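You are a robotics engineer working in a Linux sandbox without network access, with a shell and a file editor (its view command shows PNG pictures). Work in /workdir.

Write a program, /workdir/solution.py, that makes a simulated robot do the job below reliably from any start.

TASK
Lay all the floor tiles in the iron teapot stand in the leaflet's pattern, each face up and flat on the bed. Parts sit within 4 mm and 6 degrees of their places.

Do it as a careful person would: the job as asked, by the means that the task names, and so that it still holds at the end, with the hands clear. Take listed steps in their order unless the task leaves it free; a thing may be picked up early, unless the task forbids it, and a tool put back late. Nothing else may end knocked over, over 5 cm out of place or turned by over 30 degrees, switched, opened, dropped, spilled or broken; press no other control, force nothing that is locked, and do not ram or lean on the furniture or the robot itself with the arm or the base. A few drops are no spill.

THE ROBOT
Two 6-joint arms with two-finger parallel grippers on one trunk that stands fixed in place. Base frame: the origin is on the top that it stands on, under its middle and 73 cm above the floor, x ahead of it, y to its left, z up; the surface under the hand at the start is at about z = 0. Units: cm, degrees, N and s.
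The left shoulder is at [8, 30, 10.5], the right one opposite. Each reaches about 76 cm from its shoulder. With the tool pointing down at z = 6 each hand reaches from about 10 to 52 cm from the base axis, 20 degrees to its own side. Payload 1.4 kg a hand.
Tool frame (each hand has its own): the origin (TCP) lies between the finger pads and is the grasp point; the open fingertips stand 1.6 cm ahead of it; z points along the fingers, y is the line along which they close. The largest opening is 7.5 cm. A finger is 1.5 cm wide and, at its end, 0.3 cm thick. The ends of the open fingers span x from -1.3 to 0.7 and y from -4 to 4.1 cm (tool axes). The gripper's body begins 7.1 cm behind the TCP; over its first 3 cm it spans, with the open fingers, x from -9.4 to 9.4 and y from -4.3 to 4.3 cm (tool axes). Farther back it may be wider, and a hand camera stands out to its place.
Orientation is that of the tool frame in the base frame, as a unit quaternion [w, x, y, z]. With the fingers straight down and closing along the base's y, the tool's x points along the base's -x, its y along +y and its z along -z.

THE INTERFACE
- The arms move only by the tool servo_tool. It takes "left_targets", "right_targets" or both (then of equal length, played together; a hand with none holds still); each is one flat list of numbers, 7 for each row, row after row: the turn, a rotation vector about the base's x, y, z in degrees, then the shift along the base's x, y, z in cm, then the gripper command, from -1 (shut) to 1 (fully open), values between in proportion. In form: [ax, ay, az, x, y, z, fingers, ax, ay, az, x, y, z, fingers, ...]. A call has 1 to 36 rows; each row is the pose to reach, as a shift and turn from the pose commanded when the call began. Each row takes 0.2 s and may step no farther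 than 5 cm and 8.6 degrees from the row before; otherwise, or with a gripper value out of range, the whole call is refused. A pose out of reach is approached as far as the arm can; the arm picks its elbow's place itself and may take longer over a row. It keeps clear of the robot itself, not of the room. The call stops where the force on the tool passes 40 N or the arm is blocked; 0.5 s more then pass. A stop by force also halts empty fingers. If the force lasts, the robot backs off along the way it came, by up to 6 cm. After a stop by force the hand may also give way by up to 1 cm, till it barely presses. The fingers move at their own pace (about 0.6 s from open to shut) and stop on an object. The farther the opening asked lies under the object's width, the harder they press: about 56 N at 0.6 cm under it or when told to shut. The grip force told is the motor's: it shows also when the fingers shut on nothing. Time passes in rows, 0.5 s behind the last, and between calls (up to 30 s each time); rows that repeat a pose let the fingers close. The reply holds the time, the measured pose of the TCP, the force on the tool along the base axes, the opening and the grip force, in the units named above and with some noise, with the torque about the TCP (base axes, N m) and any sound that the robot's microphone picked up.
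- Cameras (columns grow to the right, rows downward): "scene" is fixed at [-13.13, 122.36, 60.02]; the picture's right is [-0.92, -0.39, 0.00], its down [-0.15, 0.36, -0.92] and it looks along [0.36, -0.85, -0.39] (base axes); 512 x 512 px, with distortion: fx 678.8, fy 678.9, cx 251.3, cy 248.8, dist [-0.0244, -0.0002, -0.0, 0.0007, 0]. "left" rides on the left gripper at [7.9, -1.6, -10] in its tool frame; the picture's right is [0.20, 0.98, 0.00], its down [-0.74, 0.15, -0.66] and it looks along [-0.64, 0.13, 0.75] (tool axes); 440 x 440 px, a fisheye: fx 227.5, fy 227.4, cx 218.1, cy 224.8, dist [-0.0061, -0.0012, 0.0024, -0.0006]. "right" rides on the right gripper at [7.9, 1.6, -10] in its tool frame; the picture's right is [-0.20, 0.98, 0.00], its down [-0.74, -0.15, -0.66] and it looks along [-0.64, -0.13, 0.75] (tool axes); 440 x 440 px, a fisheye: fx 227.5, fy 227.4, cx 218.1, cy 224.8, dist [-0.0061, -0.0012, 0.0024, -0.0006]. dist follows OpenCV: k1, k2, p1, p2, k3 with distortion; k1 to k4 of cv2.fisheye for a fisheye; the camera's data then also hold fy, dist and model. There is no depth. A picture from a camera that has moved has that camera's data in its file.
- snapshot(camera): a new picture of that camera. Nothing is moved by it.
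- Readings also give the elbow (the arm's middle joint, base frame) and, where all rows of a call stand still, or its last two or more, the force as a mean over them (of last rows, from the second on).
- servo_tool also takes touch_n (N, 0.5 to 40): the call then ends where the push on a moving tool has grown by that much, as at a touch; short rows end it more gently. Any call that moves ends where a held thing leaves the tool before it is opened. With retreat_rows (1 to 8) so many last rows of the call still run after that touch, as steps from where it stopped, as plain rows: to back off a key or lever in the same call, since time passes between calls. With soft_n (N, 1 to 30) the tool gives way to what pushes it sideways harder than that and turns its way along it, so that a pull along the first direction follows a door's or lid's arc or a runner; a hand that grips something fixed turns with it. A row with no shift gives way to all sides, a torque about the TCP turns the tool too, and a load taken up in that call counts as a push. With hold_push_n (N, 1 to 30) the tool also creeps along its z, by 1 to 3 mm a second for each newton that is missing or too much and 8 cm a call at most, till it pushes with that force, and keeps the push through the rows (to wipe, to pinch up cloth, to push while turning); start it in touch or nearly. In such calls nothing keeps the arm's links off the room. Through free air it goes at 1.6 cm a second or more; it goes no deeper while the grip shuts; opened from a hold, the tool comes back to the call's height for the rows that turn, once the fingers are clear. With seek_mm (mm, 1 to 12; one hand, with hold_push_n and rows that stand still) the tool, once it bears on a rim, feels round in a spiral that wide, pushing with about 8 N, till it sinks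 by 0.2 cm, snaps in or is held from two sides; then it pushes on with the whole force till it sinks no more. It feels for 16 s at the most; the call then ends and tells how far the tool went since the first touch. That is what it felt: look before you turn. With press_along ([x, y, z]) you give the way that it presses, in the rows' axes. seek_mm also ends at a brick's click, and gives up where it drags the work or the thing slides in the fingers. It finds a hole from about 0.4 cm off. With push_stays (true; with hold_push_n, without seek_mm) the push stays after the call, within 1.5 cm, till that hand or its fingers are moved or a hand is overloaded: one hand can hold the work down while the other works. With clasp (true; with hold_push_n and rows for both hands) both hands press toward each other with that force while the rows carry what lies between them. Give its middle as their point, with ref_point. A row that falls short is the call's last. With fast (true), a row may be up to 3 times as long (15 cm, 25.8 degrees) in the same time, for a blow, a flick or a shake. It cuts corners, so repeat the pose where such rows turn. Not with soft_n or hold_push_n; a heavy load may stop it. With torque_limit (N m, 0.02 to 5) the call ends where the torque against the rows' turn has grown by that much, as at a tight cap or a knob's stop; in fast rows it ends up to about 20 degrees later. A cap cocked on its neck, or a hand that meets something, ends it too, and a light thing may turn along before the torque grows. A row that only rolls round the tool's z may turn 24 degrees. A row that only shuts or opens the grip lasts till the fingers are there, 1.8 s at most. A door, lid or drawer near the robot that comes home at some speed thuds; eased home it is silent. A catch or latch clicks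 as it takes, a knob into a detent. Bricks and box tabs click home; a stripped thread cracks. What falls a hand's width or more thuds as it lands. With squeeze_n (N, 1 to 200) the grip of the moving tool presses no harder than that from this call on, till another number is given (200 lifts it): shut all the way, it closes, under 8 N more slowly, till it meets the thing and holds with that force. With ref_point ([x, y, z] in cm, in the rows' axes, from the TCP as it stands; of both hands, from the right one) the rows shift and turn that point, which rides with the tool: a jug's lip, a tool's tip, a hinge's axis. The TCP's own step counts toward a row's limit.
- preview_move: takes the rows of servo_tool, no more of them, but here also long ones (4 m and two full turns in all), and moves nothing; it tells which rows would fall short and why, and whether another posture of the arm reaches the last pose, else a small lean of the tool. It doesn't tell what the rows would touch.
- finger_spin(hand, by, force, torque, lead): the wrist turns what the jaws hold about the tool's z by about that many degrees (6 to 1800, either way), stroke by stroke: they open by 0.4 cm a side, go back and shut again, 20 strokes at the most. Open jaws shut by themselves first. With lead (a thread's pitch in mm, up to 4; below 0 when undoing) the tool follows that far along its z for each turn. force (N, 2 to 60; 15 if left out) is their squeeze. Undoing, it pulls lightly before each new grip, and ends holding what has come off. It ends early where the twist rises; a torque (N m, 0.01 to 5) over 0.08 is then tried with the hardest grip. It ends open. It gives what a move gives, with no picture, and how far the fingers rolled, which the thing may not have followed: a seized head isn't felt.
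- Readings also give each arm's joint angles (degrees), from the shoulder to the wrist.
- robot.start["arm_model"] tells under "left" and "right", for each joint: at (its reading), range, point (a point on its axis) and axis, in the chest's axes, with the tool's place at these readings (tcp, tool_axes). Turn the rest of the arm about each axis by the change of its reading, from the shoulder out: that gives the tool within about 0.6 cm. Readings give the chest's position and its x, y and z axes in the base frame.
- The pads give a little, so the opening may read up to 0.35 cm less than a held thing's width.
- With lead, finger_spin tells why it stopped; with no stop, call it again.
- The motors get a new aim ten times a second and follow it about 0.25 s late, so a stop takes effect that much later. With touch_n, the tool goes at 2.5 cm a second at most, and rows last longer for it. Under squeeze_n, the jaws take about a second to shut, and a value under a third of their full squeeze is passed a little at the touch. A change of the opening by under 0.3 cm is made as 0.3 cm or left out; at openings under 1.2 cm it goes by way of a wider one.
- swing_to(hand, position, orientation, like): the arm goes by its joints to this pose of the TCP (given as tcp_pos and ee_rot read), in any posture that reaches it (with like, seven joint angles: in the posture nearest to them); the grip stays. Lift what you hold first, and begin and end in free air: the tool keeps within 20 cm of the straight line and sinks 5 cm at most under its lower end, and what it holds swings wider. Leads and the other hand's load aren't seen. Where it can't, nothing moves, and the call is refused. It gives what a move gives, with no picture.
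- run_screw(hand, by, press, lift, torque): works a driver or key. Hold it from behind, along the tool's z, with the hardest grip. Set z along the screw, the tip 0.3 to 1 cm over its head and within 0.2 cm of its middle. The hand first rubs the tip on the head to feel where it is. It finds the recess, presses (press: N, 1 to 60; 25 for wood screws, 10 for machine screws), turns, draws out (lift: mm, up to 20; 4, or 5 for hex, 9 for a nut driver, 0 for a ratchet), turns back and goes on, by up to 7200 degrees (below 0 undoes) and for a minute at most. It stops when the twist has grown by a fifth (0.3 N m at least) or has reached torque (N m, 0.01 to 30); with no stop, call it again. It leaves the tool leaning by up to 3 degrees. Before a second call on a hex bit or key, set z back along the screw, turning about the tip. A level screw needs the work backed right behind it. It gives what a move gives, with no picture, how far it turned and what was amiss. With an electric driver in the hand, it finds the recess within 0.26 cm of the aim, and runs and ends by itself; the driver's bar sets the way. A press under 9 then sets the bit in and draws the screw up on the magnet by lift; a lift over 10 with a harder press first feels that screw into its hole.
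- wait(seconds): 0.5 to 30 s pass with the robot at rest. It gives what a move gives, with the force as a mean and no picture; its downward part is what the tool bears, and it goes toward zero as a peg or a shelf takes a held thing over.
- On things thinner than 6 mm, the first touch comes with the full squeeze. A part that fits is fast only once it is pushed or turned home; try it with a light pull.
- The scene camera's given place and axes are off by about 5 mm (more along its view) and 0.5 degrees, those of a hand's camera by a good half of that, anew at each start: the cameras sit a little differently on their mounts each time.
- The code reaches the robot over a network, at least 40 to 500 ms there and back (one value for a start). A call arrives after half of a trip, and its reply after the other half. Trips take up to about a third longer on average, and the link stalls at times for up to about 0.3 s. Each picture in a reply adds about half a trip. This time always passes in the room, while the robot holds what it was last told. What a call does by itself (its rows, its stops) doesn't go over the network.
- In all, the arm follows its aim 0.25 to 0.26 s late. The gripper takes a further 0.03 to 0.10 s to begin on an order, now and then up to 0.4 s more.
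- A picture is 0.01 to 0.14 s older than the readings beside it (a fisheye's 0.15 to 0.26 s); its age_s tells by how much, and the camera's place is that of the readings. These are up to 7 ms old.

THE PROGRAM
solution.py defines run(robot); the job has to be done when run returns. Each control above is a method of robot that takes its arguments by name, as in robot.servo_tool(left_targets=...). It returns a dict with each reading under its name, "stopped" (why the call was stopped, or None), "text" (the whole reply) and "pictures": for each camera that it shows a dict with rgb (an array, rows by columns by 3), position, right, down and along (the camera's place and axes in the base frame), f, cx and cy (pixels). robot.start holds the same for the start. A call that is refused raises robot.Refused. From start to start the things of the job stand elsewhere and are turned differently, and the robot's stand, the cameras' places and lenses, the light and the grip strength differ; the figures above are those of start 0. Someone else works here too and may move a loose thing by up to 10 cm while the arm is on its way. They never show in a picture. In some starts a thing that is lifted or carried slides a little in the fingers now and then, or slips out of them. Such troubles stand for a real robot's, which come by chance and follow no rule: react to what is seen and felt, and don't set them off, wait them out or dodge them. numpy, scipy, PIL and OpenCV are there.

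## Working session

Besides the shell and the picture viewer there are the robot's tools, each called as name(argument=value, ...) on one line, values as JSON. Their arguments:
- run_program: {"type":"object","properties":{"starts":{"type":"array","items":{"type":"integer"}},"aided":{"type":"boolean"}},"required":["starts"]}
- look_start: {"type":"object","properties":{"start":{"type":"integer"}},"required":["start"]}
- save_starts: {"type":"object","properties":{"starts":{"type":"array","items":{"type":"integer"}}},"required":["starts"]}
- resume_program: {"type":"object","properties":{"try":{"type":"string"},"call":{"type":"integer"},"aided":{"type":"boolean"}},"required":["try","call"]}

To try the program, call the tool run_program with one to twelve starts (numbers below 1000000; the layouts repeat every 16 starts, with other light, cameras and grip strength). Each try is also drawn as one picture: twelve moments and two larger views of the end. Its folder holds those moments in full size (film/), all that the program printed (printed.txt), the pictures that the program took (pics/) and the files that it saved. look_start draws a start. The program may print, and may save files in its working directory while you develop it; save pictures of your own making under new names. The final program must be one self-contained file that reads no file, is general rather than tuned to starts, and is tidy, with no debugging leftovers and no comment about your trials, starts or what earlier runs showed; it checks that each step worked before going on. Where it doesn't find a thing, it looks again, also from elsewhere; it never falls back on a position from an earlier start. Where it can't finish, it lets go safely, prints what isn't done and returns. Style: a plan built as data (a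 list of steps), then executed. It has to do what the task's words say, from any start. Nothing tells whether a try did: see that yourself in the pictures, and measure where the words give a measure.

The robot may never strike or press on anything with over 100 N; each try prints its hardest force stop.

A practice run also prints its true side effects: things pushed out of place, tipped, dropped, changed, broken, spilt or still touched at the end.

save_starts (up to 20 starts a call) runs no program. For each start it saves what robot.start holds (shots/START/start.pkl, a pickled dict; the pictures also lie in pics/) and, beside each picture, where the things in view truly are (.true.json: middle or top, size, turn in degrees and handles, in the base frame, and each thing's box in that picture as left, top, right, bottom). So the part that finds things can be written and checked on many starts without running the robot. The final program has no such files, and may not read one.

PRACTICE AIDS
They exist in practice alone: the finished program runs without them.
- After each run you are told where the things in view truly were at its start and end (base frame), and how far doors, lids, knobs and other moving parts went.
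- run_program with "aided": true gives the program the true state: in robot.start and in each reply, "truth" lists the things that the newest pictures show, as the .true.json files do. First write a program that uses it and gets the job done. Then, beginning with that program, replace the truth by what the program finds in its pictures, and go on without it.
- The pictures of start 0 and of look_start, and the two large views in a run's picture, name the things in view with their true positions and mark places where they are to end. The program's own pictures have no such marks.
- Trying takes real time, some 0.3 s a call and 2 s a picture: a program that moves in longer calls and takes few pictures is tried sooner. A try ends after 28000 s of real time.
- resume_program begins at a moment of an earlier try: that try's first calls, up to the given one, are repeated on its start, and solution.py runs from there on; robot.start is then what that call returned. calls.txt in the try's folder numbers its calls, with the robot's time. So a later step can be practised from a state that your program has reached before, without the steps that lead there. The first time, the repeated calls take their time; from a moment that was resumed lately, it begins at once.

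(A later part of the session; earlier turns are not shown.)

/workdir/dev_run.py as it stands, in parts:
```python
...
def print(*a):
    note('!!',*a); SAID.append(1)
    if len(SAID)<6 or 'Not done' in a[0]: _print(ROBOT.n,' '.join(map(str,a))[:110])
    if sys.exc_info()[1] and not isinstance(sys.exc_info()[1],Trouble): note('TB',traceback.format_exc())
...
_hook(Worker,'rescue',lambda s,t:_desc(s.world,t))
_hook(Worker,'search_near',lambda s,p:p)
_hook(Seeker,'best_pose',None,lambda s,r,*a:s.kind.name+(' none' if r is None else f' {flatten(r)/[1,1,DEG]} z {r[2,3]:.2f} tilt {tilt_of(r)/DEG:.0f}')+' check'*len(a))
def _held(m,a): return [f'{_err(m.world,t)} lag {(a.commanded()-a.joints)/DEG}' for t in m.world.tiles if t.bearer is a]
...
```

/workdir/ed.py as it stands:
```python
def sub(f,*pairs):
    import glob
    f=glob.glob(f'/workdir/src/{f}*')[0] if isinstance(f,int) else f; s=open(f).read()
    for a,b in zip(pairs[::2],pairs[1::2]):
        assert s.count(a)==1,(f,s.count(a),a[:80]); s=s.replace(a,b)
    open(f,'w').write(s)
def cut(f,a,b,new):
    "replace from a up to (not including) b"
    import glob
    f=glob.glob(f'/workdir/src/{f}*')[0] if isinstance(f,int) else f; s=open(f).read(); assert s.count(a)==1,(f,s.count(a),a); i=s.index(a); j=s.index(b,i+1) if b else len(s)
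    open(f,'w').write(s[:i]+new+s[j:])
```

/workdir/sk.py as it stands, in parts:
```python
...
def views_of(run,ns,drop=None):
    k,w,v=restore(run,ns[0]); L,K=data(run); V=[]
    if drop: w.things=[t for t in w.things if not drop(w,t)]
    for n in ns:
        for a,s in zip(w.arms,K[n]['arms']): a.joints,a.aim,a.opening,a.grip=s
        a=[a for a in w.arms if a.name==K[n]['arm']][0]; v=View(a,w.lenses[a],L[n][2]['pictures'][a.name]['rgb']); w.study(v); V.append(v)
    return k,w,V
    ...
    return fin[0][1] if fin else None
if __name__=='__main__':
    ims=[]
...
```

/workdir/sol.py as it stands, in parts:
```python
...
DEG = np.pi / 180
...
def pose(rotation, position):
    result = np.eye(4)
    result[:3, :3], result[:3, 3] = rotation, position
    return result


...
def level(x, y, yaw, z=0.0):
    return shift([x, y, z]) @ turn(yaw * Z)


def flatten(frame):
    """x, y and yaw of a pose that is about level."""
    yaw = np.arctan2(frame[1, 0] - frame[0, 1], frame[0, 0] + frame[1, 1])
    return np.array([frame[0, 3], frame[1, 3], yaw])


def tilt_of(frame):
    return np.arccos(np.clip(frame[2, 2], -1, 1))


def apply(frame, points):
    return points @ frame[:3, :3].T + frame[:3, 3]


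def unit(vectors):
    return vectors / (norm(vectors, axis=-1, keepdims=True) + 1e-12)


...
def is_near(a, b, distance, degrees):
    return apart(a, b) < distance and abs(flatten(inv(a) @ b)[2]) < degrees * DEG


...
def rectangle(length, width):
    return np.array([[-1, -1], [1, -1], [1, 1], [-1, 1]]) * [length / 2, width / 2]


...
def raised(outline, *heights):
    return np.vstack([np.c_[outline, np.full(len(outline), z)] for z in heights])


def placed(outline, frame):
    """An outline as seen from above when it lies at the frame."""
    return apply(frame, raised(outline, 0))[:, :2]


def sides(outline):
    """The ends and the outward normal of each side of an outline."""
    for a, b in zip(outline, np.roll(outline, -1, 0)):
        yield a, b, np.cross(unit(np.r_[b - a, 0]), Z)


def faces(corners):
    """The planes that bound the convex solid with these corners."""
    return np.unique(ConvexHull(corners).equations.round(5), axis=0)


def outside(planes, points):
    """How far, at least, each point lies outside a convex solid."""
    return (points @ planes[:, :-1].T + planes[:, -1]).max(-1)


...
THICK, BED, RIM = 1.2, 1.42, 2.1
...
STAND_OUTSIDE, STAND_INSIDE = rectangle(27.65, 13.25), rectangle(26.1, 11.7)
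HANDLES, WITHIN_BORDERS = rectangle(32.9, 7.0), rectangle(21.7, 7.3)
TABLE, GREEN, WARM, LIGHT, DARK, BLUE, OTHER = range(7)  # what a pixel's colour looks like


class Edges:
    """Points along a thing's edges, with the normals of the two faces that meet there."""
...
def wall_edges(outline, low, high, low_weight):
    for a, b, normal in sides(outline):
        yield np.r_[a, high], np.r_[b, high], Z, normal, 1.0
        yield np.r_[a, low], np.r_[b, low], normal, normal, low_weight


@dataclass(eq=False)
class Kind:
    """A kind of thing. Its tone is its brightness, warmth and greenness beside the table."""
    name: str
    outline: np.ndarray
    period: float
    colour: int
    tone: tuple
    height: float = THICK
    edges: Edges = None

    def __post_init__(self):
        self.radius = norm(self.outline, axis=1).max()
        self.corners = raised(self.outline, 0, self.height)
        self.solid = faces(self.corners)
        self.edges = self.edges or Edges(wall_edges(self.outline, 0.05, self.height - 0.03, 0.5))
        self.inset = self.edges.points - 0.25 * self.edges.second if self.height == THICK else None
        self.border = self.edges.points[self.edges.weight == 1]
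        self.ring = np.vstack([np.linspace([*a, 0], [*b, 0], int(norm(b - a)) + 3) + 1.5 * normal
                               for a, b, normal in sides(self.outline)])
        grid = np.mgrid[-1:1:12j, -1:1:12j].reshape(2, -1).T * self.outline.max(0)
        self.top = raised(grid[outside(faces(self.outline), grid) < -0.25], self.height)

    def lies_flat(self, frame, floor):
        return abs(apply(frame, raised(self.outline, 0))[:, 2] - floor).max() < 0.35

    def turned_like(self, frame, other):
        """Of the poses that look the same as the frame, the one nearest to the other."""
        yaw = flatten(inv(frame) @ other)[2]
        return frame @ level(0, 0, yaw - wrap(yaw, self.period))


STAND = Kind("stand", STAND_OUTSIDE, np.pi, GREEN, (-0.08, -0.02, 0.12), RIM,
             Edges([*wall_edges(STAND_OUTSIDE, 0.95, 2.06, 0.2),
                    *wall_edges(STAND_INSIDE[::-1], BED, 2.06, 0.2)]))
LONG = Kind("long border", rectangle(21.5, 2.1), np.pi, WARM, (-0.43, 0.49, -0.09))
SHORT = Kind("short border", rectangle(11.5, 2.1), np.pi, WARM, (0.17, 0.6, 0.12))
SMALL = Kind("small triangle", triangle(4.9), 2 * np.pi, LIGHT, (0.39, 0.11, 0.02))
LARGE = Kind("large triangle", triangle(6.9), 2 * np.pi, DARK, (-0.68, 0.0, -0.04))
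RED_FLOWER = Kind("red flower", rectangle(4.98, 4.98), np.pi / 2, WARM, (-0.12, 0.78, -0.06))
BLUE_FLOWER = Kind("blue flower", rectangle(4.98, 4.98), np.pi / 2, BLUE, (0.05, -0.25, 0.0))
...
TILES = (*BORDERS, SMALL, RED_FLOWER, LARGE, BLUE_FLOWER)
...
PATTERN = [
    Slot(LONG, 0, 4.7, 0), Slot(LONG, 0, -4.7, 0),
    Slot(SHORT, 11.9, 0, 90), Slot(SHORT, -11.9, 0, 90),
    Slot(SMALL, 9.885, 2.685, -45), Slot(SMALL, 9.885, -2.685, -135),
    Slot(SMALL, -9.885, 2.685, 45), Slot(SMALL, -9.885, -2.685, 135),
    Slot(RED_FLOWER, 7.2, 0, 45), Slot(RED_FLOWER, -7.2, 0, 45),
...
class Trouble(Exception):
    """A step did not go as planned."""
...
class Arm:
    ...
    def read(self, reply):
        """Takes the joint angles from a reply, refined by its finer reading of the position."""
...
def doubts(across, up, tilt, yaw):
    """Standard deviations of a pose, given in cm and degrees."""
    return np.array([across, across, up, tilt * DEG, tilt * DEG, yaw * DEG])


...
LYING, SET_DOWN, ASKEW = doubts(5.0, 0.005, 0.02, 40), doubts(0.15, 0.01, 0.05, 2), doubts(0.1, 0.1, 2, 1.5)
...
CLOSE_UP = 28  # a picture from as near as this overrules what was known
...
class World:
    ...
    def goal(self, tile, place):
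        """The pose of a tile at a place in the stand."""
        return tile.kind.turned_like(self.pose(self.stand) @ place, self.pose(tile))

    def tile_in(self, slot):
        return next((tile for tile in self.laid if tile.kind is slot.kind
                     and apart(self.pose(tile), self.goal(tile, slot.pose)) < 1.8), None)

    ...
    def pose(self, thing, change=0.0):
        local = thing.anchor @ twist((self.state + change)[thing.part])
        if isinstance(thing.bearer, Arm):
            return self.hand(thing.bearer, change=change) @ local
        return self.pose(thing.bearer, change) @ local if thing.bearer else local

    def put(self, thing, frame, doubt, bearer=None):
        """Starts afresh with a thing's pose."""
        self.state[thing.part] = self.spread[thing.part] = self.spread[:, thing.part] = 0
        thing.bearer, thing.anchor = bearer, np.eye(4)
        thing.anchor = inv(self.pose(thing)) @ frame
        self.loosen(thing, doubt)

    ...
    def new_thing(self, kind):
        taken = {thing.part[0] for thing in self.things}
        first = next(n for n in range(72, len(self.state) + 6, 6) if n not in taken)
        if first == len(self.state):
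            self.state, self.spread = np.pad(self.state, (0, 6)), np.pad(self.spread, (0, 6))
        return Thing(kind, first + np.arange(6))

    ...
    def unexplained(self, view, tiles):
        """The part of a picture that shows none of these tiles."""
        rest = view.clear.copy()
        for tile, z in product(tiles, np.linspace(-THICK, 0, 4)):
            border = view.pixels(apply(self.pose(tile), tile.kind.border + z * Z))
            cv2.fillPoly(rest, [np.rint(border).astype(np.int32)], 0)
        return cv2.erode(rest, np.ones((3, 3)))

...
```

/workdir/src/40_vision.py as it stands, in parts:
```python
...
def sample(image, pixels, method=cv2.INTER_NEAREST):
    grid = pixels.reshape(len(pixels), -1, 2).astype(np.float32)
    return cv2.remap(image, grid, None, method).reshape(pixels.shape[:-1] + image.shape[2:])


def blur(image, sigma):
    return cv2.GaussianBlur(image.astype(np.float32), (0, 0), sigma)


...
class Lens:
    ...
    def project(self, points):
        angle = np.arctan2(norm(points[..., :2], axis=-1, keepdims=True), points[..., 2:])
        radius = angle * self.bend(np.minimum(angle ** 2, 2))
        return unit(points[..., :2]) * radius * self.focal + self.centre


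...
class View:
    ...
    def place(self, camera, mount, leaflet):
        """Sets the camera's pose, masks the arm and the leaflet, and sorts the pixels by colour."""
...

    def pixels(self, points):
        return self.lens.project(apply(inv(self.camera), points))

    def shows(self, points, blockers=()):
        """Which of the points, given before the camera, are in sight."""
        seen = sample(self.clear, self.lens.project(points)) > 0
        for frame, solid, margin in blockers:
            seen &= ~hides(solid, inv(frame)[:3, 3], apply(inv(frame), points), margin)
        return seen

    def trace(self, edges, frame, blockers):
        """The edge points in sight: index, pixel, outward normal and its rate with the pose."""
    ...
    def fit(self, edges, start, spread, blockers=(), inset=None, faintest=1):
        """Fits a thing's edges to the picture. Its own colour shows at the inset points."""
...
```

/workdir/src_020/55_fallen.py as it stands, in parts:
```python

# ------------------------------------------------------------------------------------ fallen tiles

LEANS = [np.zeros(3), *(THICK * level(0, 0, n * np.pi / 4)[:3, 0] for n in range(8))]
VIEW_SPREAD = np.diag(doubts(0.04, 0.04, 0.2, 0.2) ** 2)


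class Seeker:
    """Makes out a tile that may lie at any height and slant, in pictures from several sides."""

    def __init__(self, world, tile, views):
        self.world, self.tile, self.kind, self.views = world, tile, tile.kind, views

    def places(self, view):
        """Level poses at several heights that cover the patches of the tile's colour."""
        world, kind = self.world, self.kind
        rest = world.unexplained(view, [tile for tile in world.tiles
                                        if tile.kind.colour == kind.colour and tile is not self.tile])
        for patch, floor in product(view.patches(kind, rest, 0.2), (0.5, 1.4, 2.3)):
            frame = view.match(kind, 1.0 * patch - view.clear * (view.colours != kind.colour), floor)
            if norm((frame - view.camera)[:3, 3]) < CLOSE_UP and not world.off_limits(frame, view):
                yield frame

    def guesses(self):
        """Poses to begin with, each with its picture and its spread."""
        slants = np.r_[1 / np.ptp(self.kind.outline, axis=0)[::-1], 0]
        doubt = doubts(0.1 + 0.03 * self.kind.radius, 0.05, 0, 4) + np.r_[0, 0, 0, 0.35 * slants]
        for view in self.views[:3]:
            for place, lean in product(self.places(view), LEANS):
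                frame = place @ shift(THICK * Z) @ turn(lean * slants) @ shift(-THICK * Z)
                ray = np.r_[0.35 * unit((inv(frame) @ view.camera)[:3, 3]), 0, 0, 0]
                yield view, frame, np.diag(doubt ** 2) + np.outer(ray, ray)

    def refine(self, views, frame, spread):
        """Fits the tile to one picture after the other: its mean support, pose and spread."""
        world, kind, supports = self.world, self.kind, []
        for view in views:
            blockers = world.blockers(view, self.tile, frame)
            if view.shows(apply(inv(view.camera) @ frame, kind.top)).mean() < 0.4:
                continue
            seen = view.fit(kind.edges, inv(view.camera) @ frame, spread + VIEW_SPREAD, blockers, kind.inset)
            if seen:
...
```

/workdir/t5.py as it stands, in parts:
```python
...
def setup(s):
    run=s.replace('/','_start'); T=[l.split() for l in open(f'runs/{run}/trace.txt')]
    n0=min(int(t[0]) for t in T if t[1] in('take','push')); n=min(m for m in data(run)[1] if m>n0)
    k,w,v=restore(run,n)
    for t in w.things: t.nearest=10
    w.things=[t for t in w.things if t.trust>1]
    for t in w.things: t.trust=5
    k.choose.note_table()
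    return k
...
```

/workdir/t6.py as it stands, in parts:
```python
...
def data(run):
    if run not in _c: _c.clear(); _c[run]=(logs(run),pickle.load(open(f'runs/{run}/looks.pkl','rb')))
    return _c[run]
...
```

View /workdir/v/a.png

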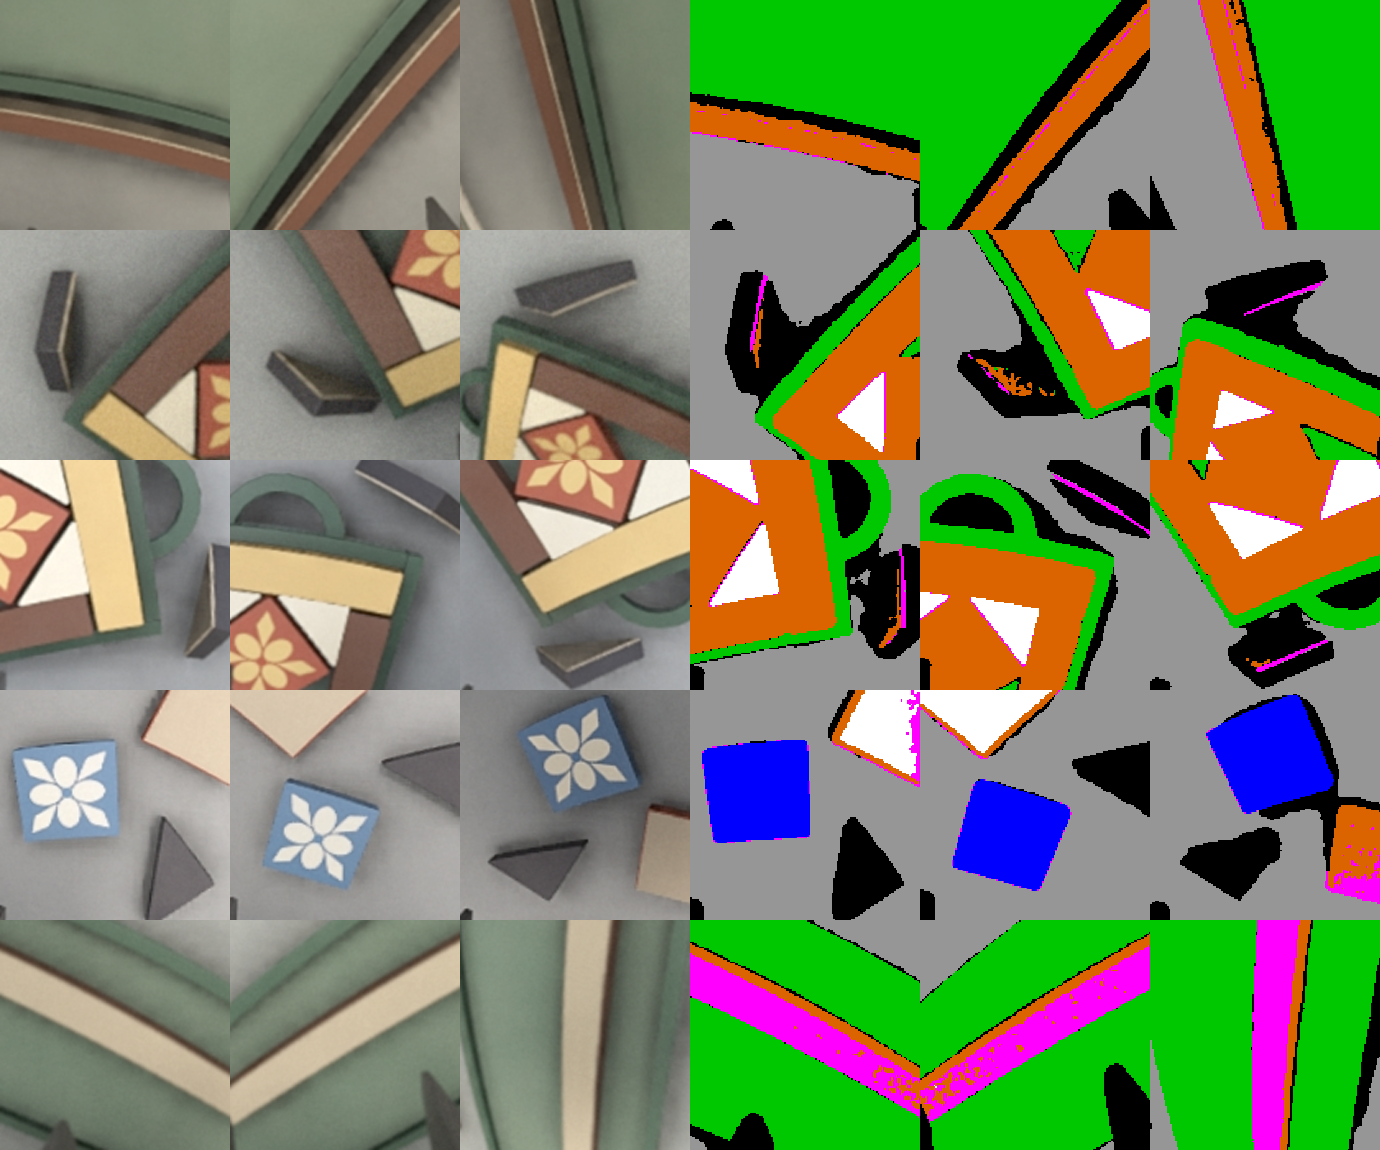

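```bash
cd /workdir && sed -n 12,28p src/40_vision.py; python3 - <<'E'
from ed import *
cut(20,'@dataclass(eq=False)\nclass Kind:','    def lies_flat(','''@dataclass(eq=False)
class Kind:
    """A kind of thing. Its tone is its brightness, warmth and greenness beside the table."""
    name: str
    outline: np.ndarray
    period: float
    colour: int
    tone: tuple
    height: float = THICK
    edges: Edges = None
    roof: tuple = (1, 1, 1)  # the share of its height at one end, in the middle and at the other end
    proper: "Kind" = None  # what an overturned tile is when it lies face up

    def __post_init__(self):
        outline, height = self.outline, self.height
        self.proper, self.radius = self.proper or self, norm(outline, axis=1).max()
        corners = self.roofed(raised(np.vstack([outline, outline * [0, 1]]), 0, height))
        self.corners, self.solid = corners[ConvexHull(corners).vertices], faces(corners)
        edges = self.edges = self.edges or Edges(wall_edges(outline, 0.05, height - 0.03, 0.5))
        edges.points, ahead = self.roofed(edges.points), self.roofed(edges.points + 0.01 * edges.along)
        edges.along = unit(ahead - edges.points)
        self.inset = edges.points - 0.25 * edges.second if height == THICK else None
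        self.border = edges.points[edges.weight == 1]
        self.ring = np.vstack([np.linspace([*a, 0], [*b, 0], int(norm(b - a)) + 3) + 1.5 * normal
                               for a, b, normal in sides(outline)])
        grid = np.mgrid[-1:1:12j, -1:1:12j].reshape(2, -1).T * outline.max(0)
        self.top = self.roofed(raised(grid[outside(faces(outline), grid) < -0.25], height))

    def roofed(self, points):
        share = np.interp(points[:, 0] / self.outline[:, 0].max(), [-1, 0, 1], self.roof)
        return np.c_[points[:, :2], share * points[:, 2]]

    def overturned(self):
        """The kinds that a tile makes when it lies on its face or stands on a side."""
        yield replace(self, name=f"{self.name} on its face", colour=BEIGE, tone=BACK_TONE, edges=None)
        length, width = np.ptp(self.outline, axis=0)
        ways = [(length, width, (1, 1, 1))]
        if len(self.outline) == 3:
            ways = [(length, width, (0, 1, 0)), (length / 2 ** 0.5, width / 2 ** 0.5, (2, 1, 0))]
        for foot, height, roof in ways:
            yield replace(self, name=f"{self.name} on its edge", outline=rectangle(foot, THICK),
                          period=2 * np.pi, height=height, edges=None, roof=roof)

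''')
sub(20,'''TABLE, GREEN, WARM, LIGHT, DARK, BLUE, OTHER = range(7)  # what a pixel's colour looks like
''','''TABLE, GREEN, WARM, LIGHT, DARK, BLUE, OTHER, BEIGE = range(8)  # what a pixel's colour looks like
BACK_TONE = (0.12, 0.22, 0.02)
''')
sub(40,'''    def pixels(self, points):''','''    def coloured(self, kind):
        """The pixels that have a kind's colour. That of the tiles' backs overlaps with others."""
        if kind.colour == BEIGE:
            return (abs(blur(self.tone, 1) - BACK_TONE) < [0.5, 0.065, 0.04]).all(2)
        return self.colours == kind.colour

    def pixels(self, points):''')
open('src/55_fallen.py','w').write('''

# ------------------------------------------------------------------------------------ fallen tiles

VIEW_SPREAD = np.diag(doubts(0.04, 0.04, 0.2, 0.2) ** 2)


class Seeker:
    """Makes out a tile that may lie at any height and slant, in pictures from several sides."""

    def __init__(self, world, tile, views):
        self.world, self.tile, self.kind, self.views = world, tile, tile.kind, views
        alike = [other for other in world.tiles if other is not tile and self.kind.colour in (BEIGE, other.kind.colour)]
        self.clues = []  # for each picture: where it has the tile's colour, edges and a clear view
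        for view in views:
            change = norm(np.dstack(np.gradient(blur(view.rgb, 0.8), axis=(0, 1))), axis=2)
            colour = view.coloured(self.kind) * (0.3 + 0.7 * world.unexplained(view, alike))
            self.clues.append(np.float32(np.dstack([colour, change / (change + 8), view.clear]) * view.clear[..., None]))

    def likeness(self, points, clues):
        """How well the points fall on the tile's colour and on edges, in the pictures that show them."""
        sums = sum(sample(clue, view.pixels(points), cv2.INTER_LINEAR) for view, clue in zip(self.views, clues))
        return sums[..., :2].mean(-2) / (sums[..., 2:].mean(-2) + 0.5)

    def scores(self, frames, clues):
        top, border = (points @ frames[:, :3, :3].transpose(0, 2, 1) + frames[:, None, :3, 3]
                       for points in (self.kind.top[::3], self.kind.border))
        return self.likeness(top, clues)[:, 0] * (0.2 + self.likeness(border, clues)[:, 1])

    def guesses(self, point):
        """Poses round a point that suit the pictures: drawn at random, then bettered step by step."""
        kind, random = self.kind, np.random.default_rng(0)
        spots = random.uniform([-11, -11, 0], [11, 11, BED + THICK], (30000, 3)) + point * [1, 1, 0]
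        odds = self.likeness(spots[:, None] + kind.height * Z, self.clues)[:, 0] ** 4 + 1e-9
        frames = np.array([level(x, y, random.uniform(0, kind.period), z)
                           for x, y, z in random.choice(spots, 3000, p=odds / odds.sum(dtype=float))])
        play = np.r_[1, 1, 1, np.minimum(1 / np.ptp(kind.outline, axis=0)[::-1], 0.3), 1 / kind.radius]
        for step, count in zip(np.geomspace(0.6, 0.1, 8), np.geomspace(60, 8, 8).astype(int)):
            clues = [blur(clue, 5 * step) for clue in self.clues]
            frames = frames[np.argsort(-self.scores(frames, clues))[:count]]
            changes = np.array([np.eye(4), *map(twist, random.normal(0, step * play, (1500 // count, 6)))])
            frames = np.array([frame @ changes[self.scores(frame @ changes, clues).argmax()] for frame in frames])
        return [(frame, np.diag((0.2 * play) ** 2)) for frame in frames]

    def refine(self, frame, spread):
        """Fits the tile to one picture after the other: its mean support, pose and spread."""
        world, kind, supports = self.world, self.kind, []
        for view, clue in zip(self.views, self.clues):
            blockers = world.blockers(view, self.tile, frame)
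            if view.shows(apply(inv(view.camera) @ frame, kind.top)).mean() < 0.4:
                continue
            seen = view.fit(kind.edges, inv(view.camera) @ frame, spread + VIEW_SPREAD, blockers, kind.inset)
            if seen:
                top = apply(seen.pose, kind.top)
                right = view.shows(top, blockers) & (sample(clue, view.lens.project(top))[:, 0] > 0)
                supports.append(seen.support * min(1, 1.25 * right.sum() / (view.shows(top).sum() + 1)))
                if supports[-1] > 0.5:
                    frame, spread = view.camera @ seen.pose, inv(inv(spread) + 0.1 * seen.curvature)
            else:
                supports.append(0)
        return sum(supports) / max(len(supports), len(self.views) / 2), frame, spread

    def resting(self, frame):
        """The pose in which the tile would rest level on the table or the bed, if it nearly does."""
        inside = outside(faces(placed(STAND_INSIDE, self.world.pose(self.world.stand))), frame[:2, 3]) < 0
        return level(*flatten(frame), BED * inside) if self.kind.lies_flat(frame, BED * inside) else None

    def merit(self, support, frame):
        """What speaks for a pose: more where it is level, nothing where another thing is."""
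        core = apply(frame, self.kind.corners).mean(0)
        taken = any(outside(other.kind.solid @ inv(self.world.pose(other)), core) < 0
                    for other in self.world.tiles if other is not self.tile)
        return 0 if taken or core[2] < 0.3 else support + 0.06 * (self.resting(frame) is not None)

    def best_pose(self, point, *expected):
        """The merit and the pose that the pictures bear out best."""
        guesses = self.guesses(point) + [(frame, np.diag(SET_DOWN ** 2)) for frame in expected]
        fits = [self.refine(*self.refine(*guess)[1:]) for guess in guesses]
        return max(((self.merit(support, frame), frame) for support, frame, _ in fits), key=lambda fit: fit[0])

    def enter(self, frame):
        """Adds the tile to what is known: as laid if it has fallen into a free place."""
        world, tile, flat = self.world, self.tile, self.resting(frame)
        world.put(tile, frame, ASKEW)
        if flat is not None:
            in_place = any(is_near(flat, world.goal(tile, slot.pose), 1.5, 60 / self.kind.radius)
                           for slot in PATTERN if slot.kind is self.kind and not world.tile_in(slot))
            world.put(tile, flat, SET_DOWN, world.stand if in_place else None)
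        tile.trust, tile.nearest = 3, CLOSE_UP
        world.things.append(tile)

    def check_flat(self):
        """Makes sure that a laid tile doesn't ride on the rim or on a neighbour."""
        expected = self.world.pose(self.tile)
        merit, frame = self.best_pose(expected[:3, 3], expected)
        if merit > LEAST_MERIT and apply(frame, self.kind.corners)[:, 2].max() > BED + THICK + 0.4:
            self.world.put(self.tile, frame, ASKEW)
            raise Trouble(f"a {self.kind.name} doesn't lie flat")


def seek(world, kind, views, point):
    """Looks for a missing tile round a point, whichever way up it lies."""
    seekers = [Seeker(world, world.new_thing(way), views) for way in (kind, *kind.overturned())]
    merit, frame, seeker = max(((*seeker.best_pose(point), seeker) for seeker in seekers), key=lambda fit: fit[0])
    if merit > LEAST_MERIT:
        seeker.enter(frame)
'''.replace("0.2, 0.2) ** 2)\n","0.2, 0.2) ** 2)\nLEAST_MERIT = 0.72\n"))
E
./build.sh dev_log.py dev_run.py; cat > sk2.py <<'E'
# all logged seeks of a run: sk2.py 019/64 [max]
from sk import *
import re
def cases(run):
    T=open(f'runs/{run}/trace.txt').read().split('\n'); seen=set()
    for i,l in enumerate(T):
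        if ' search_near' in l and 'best_pose' in T[i+1]:
            n=int(l.split()[0]); p=np.array(l.split('[')[1][:-1].split(),float); res=T[i+1].split('best_pose ')[1]; kind=[k for k in TILES if res.startswith(k.name)][0]
            if 'none' in res:
                if kind in seen: continue
                seen.add(kind)
            yield [m for m in data(run)[1] if n<m<=int(T[i+1].split()[0])],p,kind,res[len(kind.name):]
if __name__=='__main__':
  for a in sys.argv[1:]:
    r,*only=a.split(':'); run=r.replace('/','_start'); last=None
    for ns,p,kind,res in cases(run):
        if only and str(ns[0]) not in only or res[:5]==last: continue
        last=res[:5]; names=[t[0] for t in data(run)[1][ns[0]]['things']]
        k,w,V=views_of(run,ns); w.things=[t for t in w.things if t.kind is not kind or t.bearer or t.trust>6]; out=[]; t0=time.time()
        for way in (kind,*kind.overturned()): out.append(Seeker(w,w.new_thing(way),V).best_pose(p))
        b=int(np.argmax([o[0] for o in out])); F=out[b][1]
        print(r[4:],ns[0],kind.name[:5],' '.join('%.2f'%o[0] for o in out),'>',b,*F[:3,3].round(1),'t%.0f'%(tilt_of(F)/DEG),'| was',re.sub(r'(\.\d)\d|[\[\]]|ilt ',r'\1',' '.join(res.split())),flush=True)
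  print(time.time()-t0)
E
(OMP_NUM_THREADS=1 timeout 560 python3 sk2.py 020/86 019/75:115 019/79 019/66 019/72 > o1.txt 2>&1 &  OMP_NUM_THREADS=1 timeout 560 python3 sk2.py 019/77 019/64 019/69 019/71 020/88 > o2.txt 2>&1; wait); cat o1.txt o2.txt
```

```text
def sample(image, pixels, method=cv2.INTER_NEAREST):
    grid = pixels.reshape(len(pixels), -1, 2).astype(np.float32)
    return cv2.remap(image, grid, None, method).reshape(pixels.shape[:-1] + image.shape[2:])


def blur(image, sigma):
    return cv2.GaussianBlur(image.astype(np.float32), (0, 0), sigma)


def paint(image, pixels, value, margin=0):
    """Fills the convex hull of the pixels."""
    hull = cv2.convexHull((pixels * 16).astype(np.int32))
    cv2.fillConvexPoly(image, hull, value, shift=4)
    if margin:
        cv2.polylines(image, [hull], True, value, 2 * margin, shift=4)
    return image

86 131 long  0.60 1.06 0.69 > 1 29.5 -11.7 1.3 t3 | was none
75 115 long  0.82 0.19 1.06 > 2 41.7 -14.6 -0.0 t3 | was  40.7 -14.9 89.1  z 1.5 t29
79 113 long  1.06 0.05 0.63 > 0 28.7 4.8 1.4 t4 | was 28.6 4.8 88.7 z 1.3 t5
79 165 long  1.06 0.03 0.62 > 0 38.0 4.7 1.4 t0 | was 38.0 4.6 88.3 z 1.3 t1
79 424 small 1.06 0.42 0.56 0.55 > 0 36.0 14.4 1.4 t1 | was  36.0 14.3 -49.8 z 1.4 t1
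79 756 large 0.97 0.00 0.59 0.52 > 0 34.1 12.9 2.6 t1 | was  34.0 12.9 -102.8  z 2.6 t1
79 890 large 0.55 0.00 0.96 0.77 > 2 40.0 21.4 -0.2 t2 | was none
66 313 small 1.05 0.85 0.60 0.69 > 0 62.2 23.8 -0.1 t0 | was  62.2 23.7 105.1 z -0.0 t0
66 451 long  1.06 0.07 0.63 > 0 41.5 18.8 1.4 t0 | was 41.4 18.7 45.0 z 1.4 t0
66 711 small 0.85 0.68 0.47 0.52 > 0 46.1 25.5 1.4 t0 | was 46.1 25.5 -2.4 z 1.4 t0
66 839 small 1.06 1.06 0.64 0.66 > 0 32.4 11.5 1.4 t1 | was 32.4 11.5 88.8 z 1.3 t1
66 988 red f 0.17 0.00 0.63 > 2 18.7 40.1 3.2 t34 | was none
72 360 long  1.06 0.09 0.87 > 0 38.7 -34.1 1.4 t1 | was  38.6 -34.1 90.7 z 1.4 t1
72 624 small 1.06 1.06 0.66 0.63 > 0 32.5 -44.3 1.4 t1 | was  32.5 -44.2 140.0 z 1.4 t1
72 680 small 1.06 1.06 0.80 0.72 > 0 37.5 -43.3 1.4 t1 | was  37.5 -43.3 -122.2 z 1.4 t1
5.660008192062378
77 263 long  0.00 0.02 0.00 > 1 30.4 -27.6 -0.1 t29 | was none
77 378 long  0.99 0.00 0.61 > 0 28.0 -32.2 0.9 t7 | was  27.9 -32.1 90.3  z 0.9 t6
77 416 small 1.06 0.56 0.68 0.57 > 0 28.5 -28.0 0.1 t3 | was  28.5 -27.9 82.9 z 0.0 t1
77 656 small 1.06 1.06 0.61 0.53 > 0 34.9 -7.5 1.5 t2 | was 34.9 -7.4 -4.4 z 1.5 t2
77 795 small 0.99 0.99 0.60 0.51 > 0 35.6 -5.4 2.6 t0 | was 35.6 -5.4 10.6  z 2.6 t0
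77 1155 large 0.55 0.01 0.93 0.81 > 2 39.8 -30.5 -0.1 t4 | was none
64 219 long  1.04 0.08 0.83 > 0 36.8 5.3 1.4 t1 | was 36.8 5.2 91.3  z 1.4 t1
64 253 short 1.00 0.04 0.68 > 0 34.7 21.1 1.6 t17 | was 34.6 21.1 13.3 z 1.6 t17
64 577 small 1.05 0.95 0.57 0.51 > 0 34.2 15.2 1.5 t4 | was  34.2 15.1 -45.3 z 1.4 t4
64 780 red f 1.00 0.14 0.46 > 0 27.1 11.0 2.6 t0 | was 27.1 10.9 57.  z 2.6 t0
64 1127 large 0.99 0.00 0.48 0.45 > 0 33.4 2.3 1.4 t2 | was 33.4 2.3 89.6 z 1.4 t2
69 271 long  1.06 0.12 0.80 > 0 34.2 -33.6 1.4 t0 | was  34.1 -33.5 92.6 z 1.3 t0
69 358 short 1.00 0.00 0.85 > 0 30.4 -45.8 1.7 t4 | was  30.4 -45.8 2.9 z 1.7 t4
69 481 small 1.06 1.06 0.64 0.61 > 0 26.7 -24.2 1.4 t1 | was  26.6 -24.2 46.4 z 1.4 t0
69 539 small 1.00 1.00 0.65 0.63 > 0 30.2 -23.7 2.3 t22 | was  30.2 -23.6 -53.6 z 2.2 t22
69 967 large 0.97 0.00 0.51 0.49 > 0 27.9 -37.4 1.4 t1 | was  27.9 -37.3 -86.1 z 1.4 t1
71 424 short 1.06 0.18 0.83 > 0 31.9 -13.7 1.4 t0 | was  31.9 -13.6 45.8 z 1.4 t0
71 996 small 1.00 0.42 0.60 0.63 > 0 45.9 -34.1 2.6 t1 | was  45.8 -34.1 -37.0 z 2.6 t1
71 1147 red f 0.52 0.00 0.60 > 2 38.2 -16.7 -1.2 t5 | was  38.9 -15.8 50.5 z 2.6 t0
71 1257 large 1.03 0.00 0.56 0.50 > 0 36.7 -20.7 1.4 t1 | was  36.7 -20.6 -42.4 z 1.4 t1
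71 1474 large 1.02 0.05 0.43 0.61 > 0 44.4 -22.8 1.4 t2 | was  44.3 -22.8 137.0 z 1.4 t2
88 688 red f 0.80 0.18 0.00 > 0 26.8 -30.4 1.1 t24 | was  26.7 -30.4 1.3 z 1.1 t24
5.23430061340332
```

```bash
cd /workdir && ls && wc -l src/*
```

```text
__pycache__
a1.py
a10.py
a11.py
a12.py
a13.py
a14.py
a15.py
a16.py
a17.py
a18.py
a19.py
a2.py
a20.py
a21.py
a22.py
a3.py
a4.py
a5.py
a6.py
a7.py
a8.py
a9.py
at.py
build.sh
col.pkl
crops.py
dev_drop.py
dev_exp0.py
dev_exp1.py
dev_exp2.py
dev_exp3.py
dev_log.py
dev_run.py
dev_survey.py
e1.py
ed.py
ev.py
exp3.py
fing.pkl
fit1.pkl
fit2.pkl
kin.py
lib0.py
lines.py
maps.py
nb.py
o1.txt
o2.txt
ov.py
p1.py
p2.py
p3.py
p4.py
pics
probe_base.py
pv.py
rows.py
runs
shots
sj.py
sk.py
sk2.py
sol.py
sol_011.py
solution.py
src
src_011
src_015
src_016
src_018
src_019
src_020
start0
sup.py
t1.py
t2.py
t3.py
t4.py
t5.py
t6.py
t7.py
t8.py
t9.py
tr.py
v
vis0.py
vis1.py
   152 src/10_geometry.py
   141 src/20_things.py
   177 src/30_arm.py
   259 src/40_vision.py
   448 src/50_world.py
   107 src/55_fallen.py
   244 src/60_motion.py
   274 src/70_choices.py
   451 src/80_skills.py
    41 src/90_plan.py
  2294 total
```

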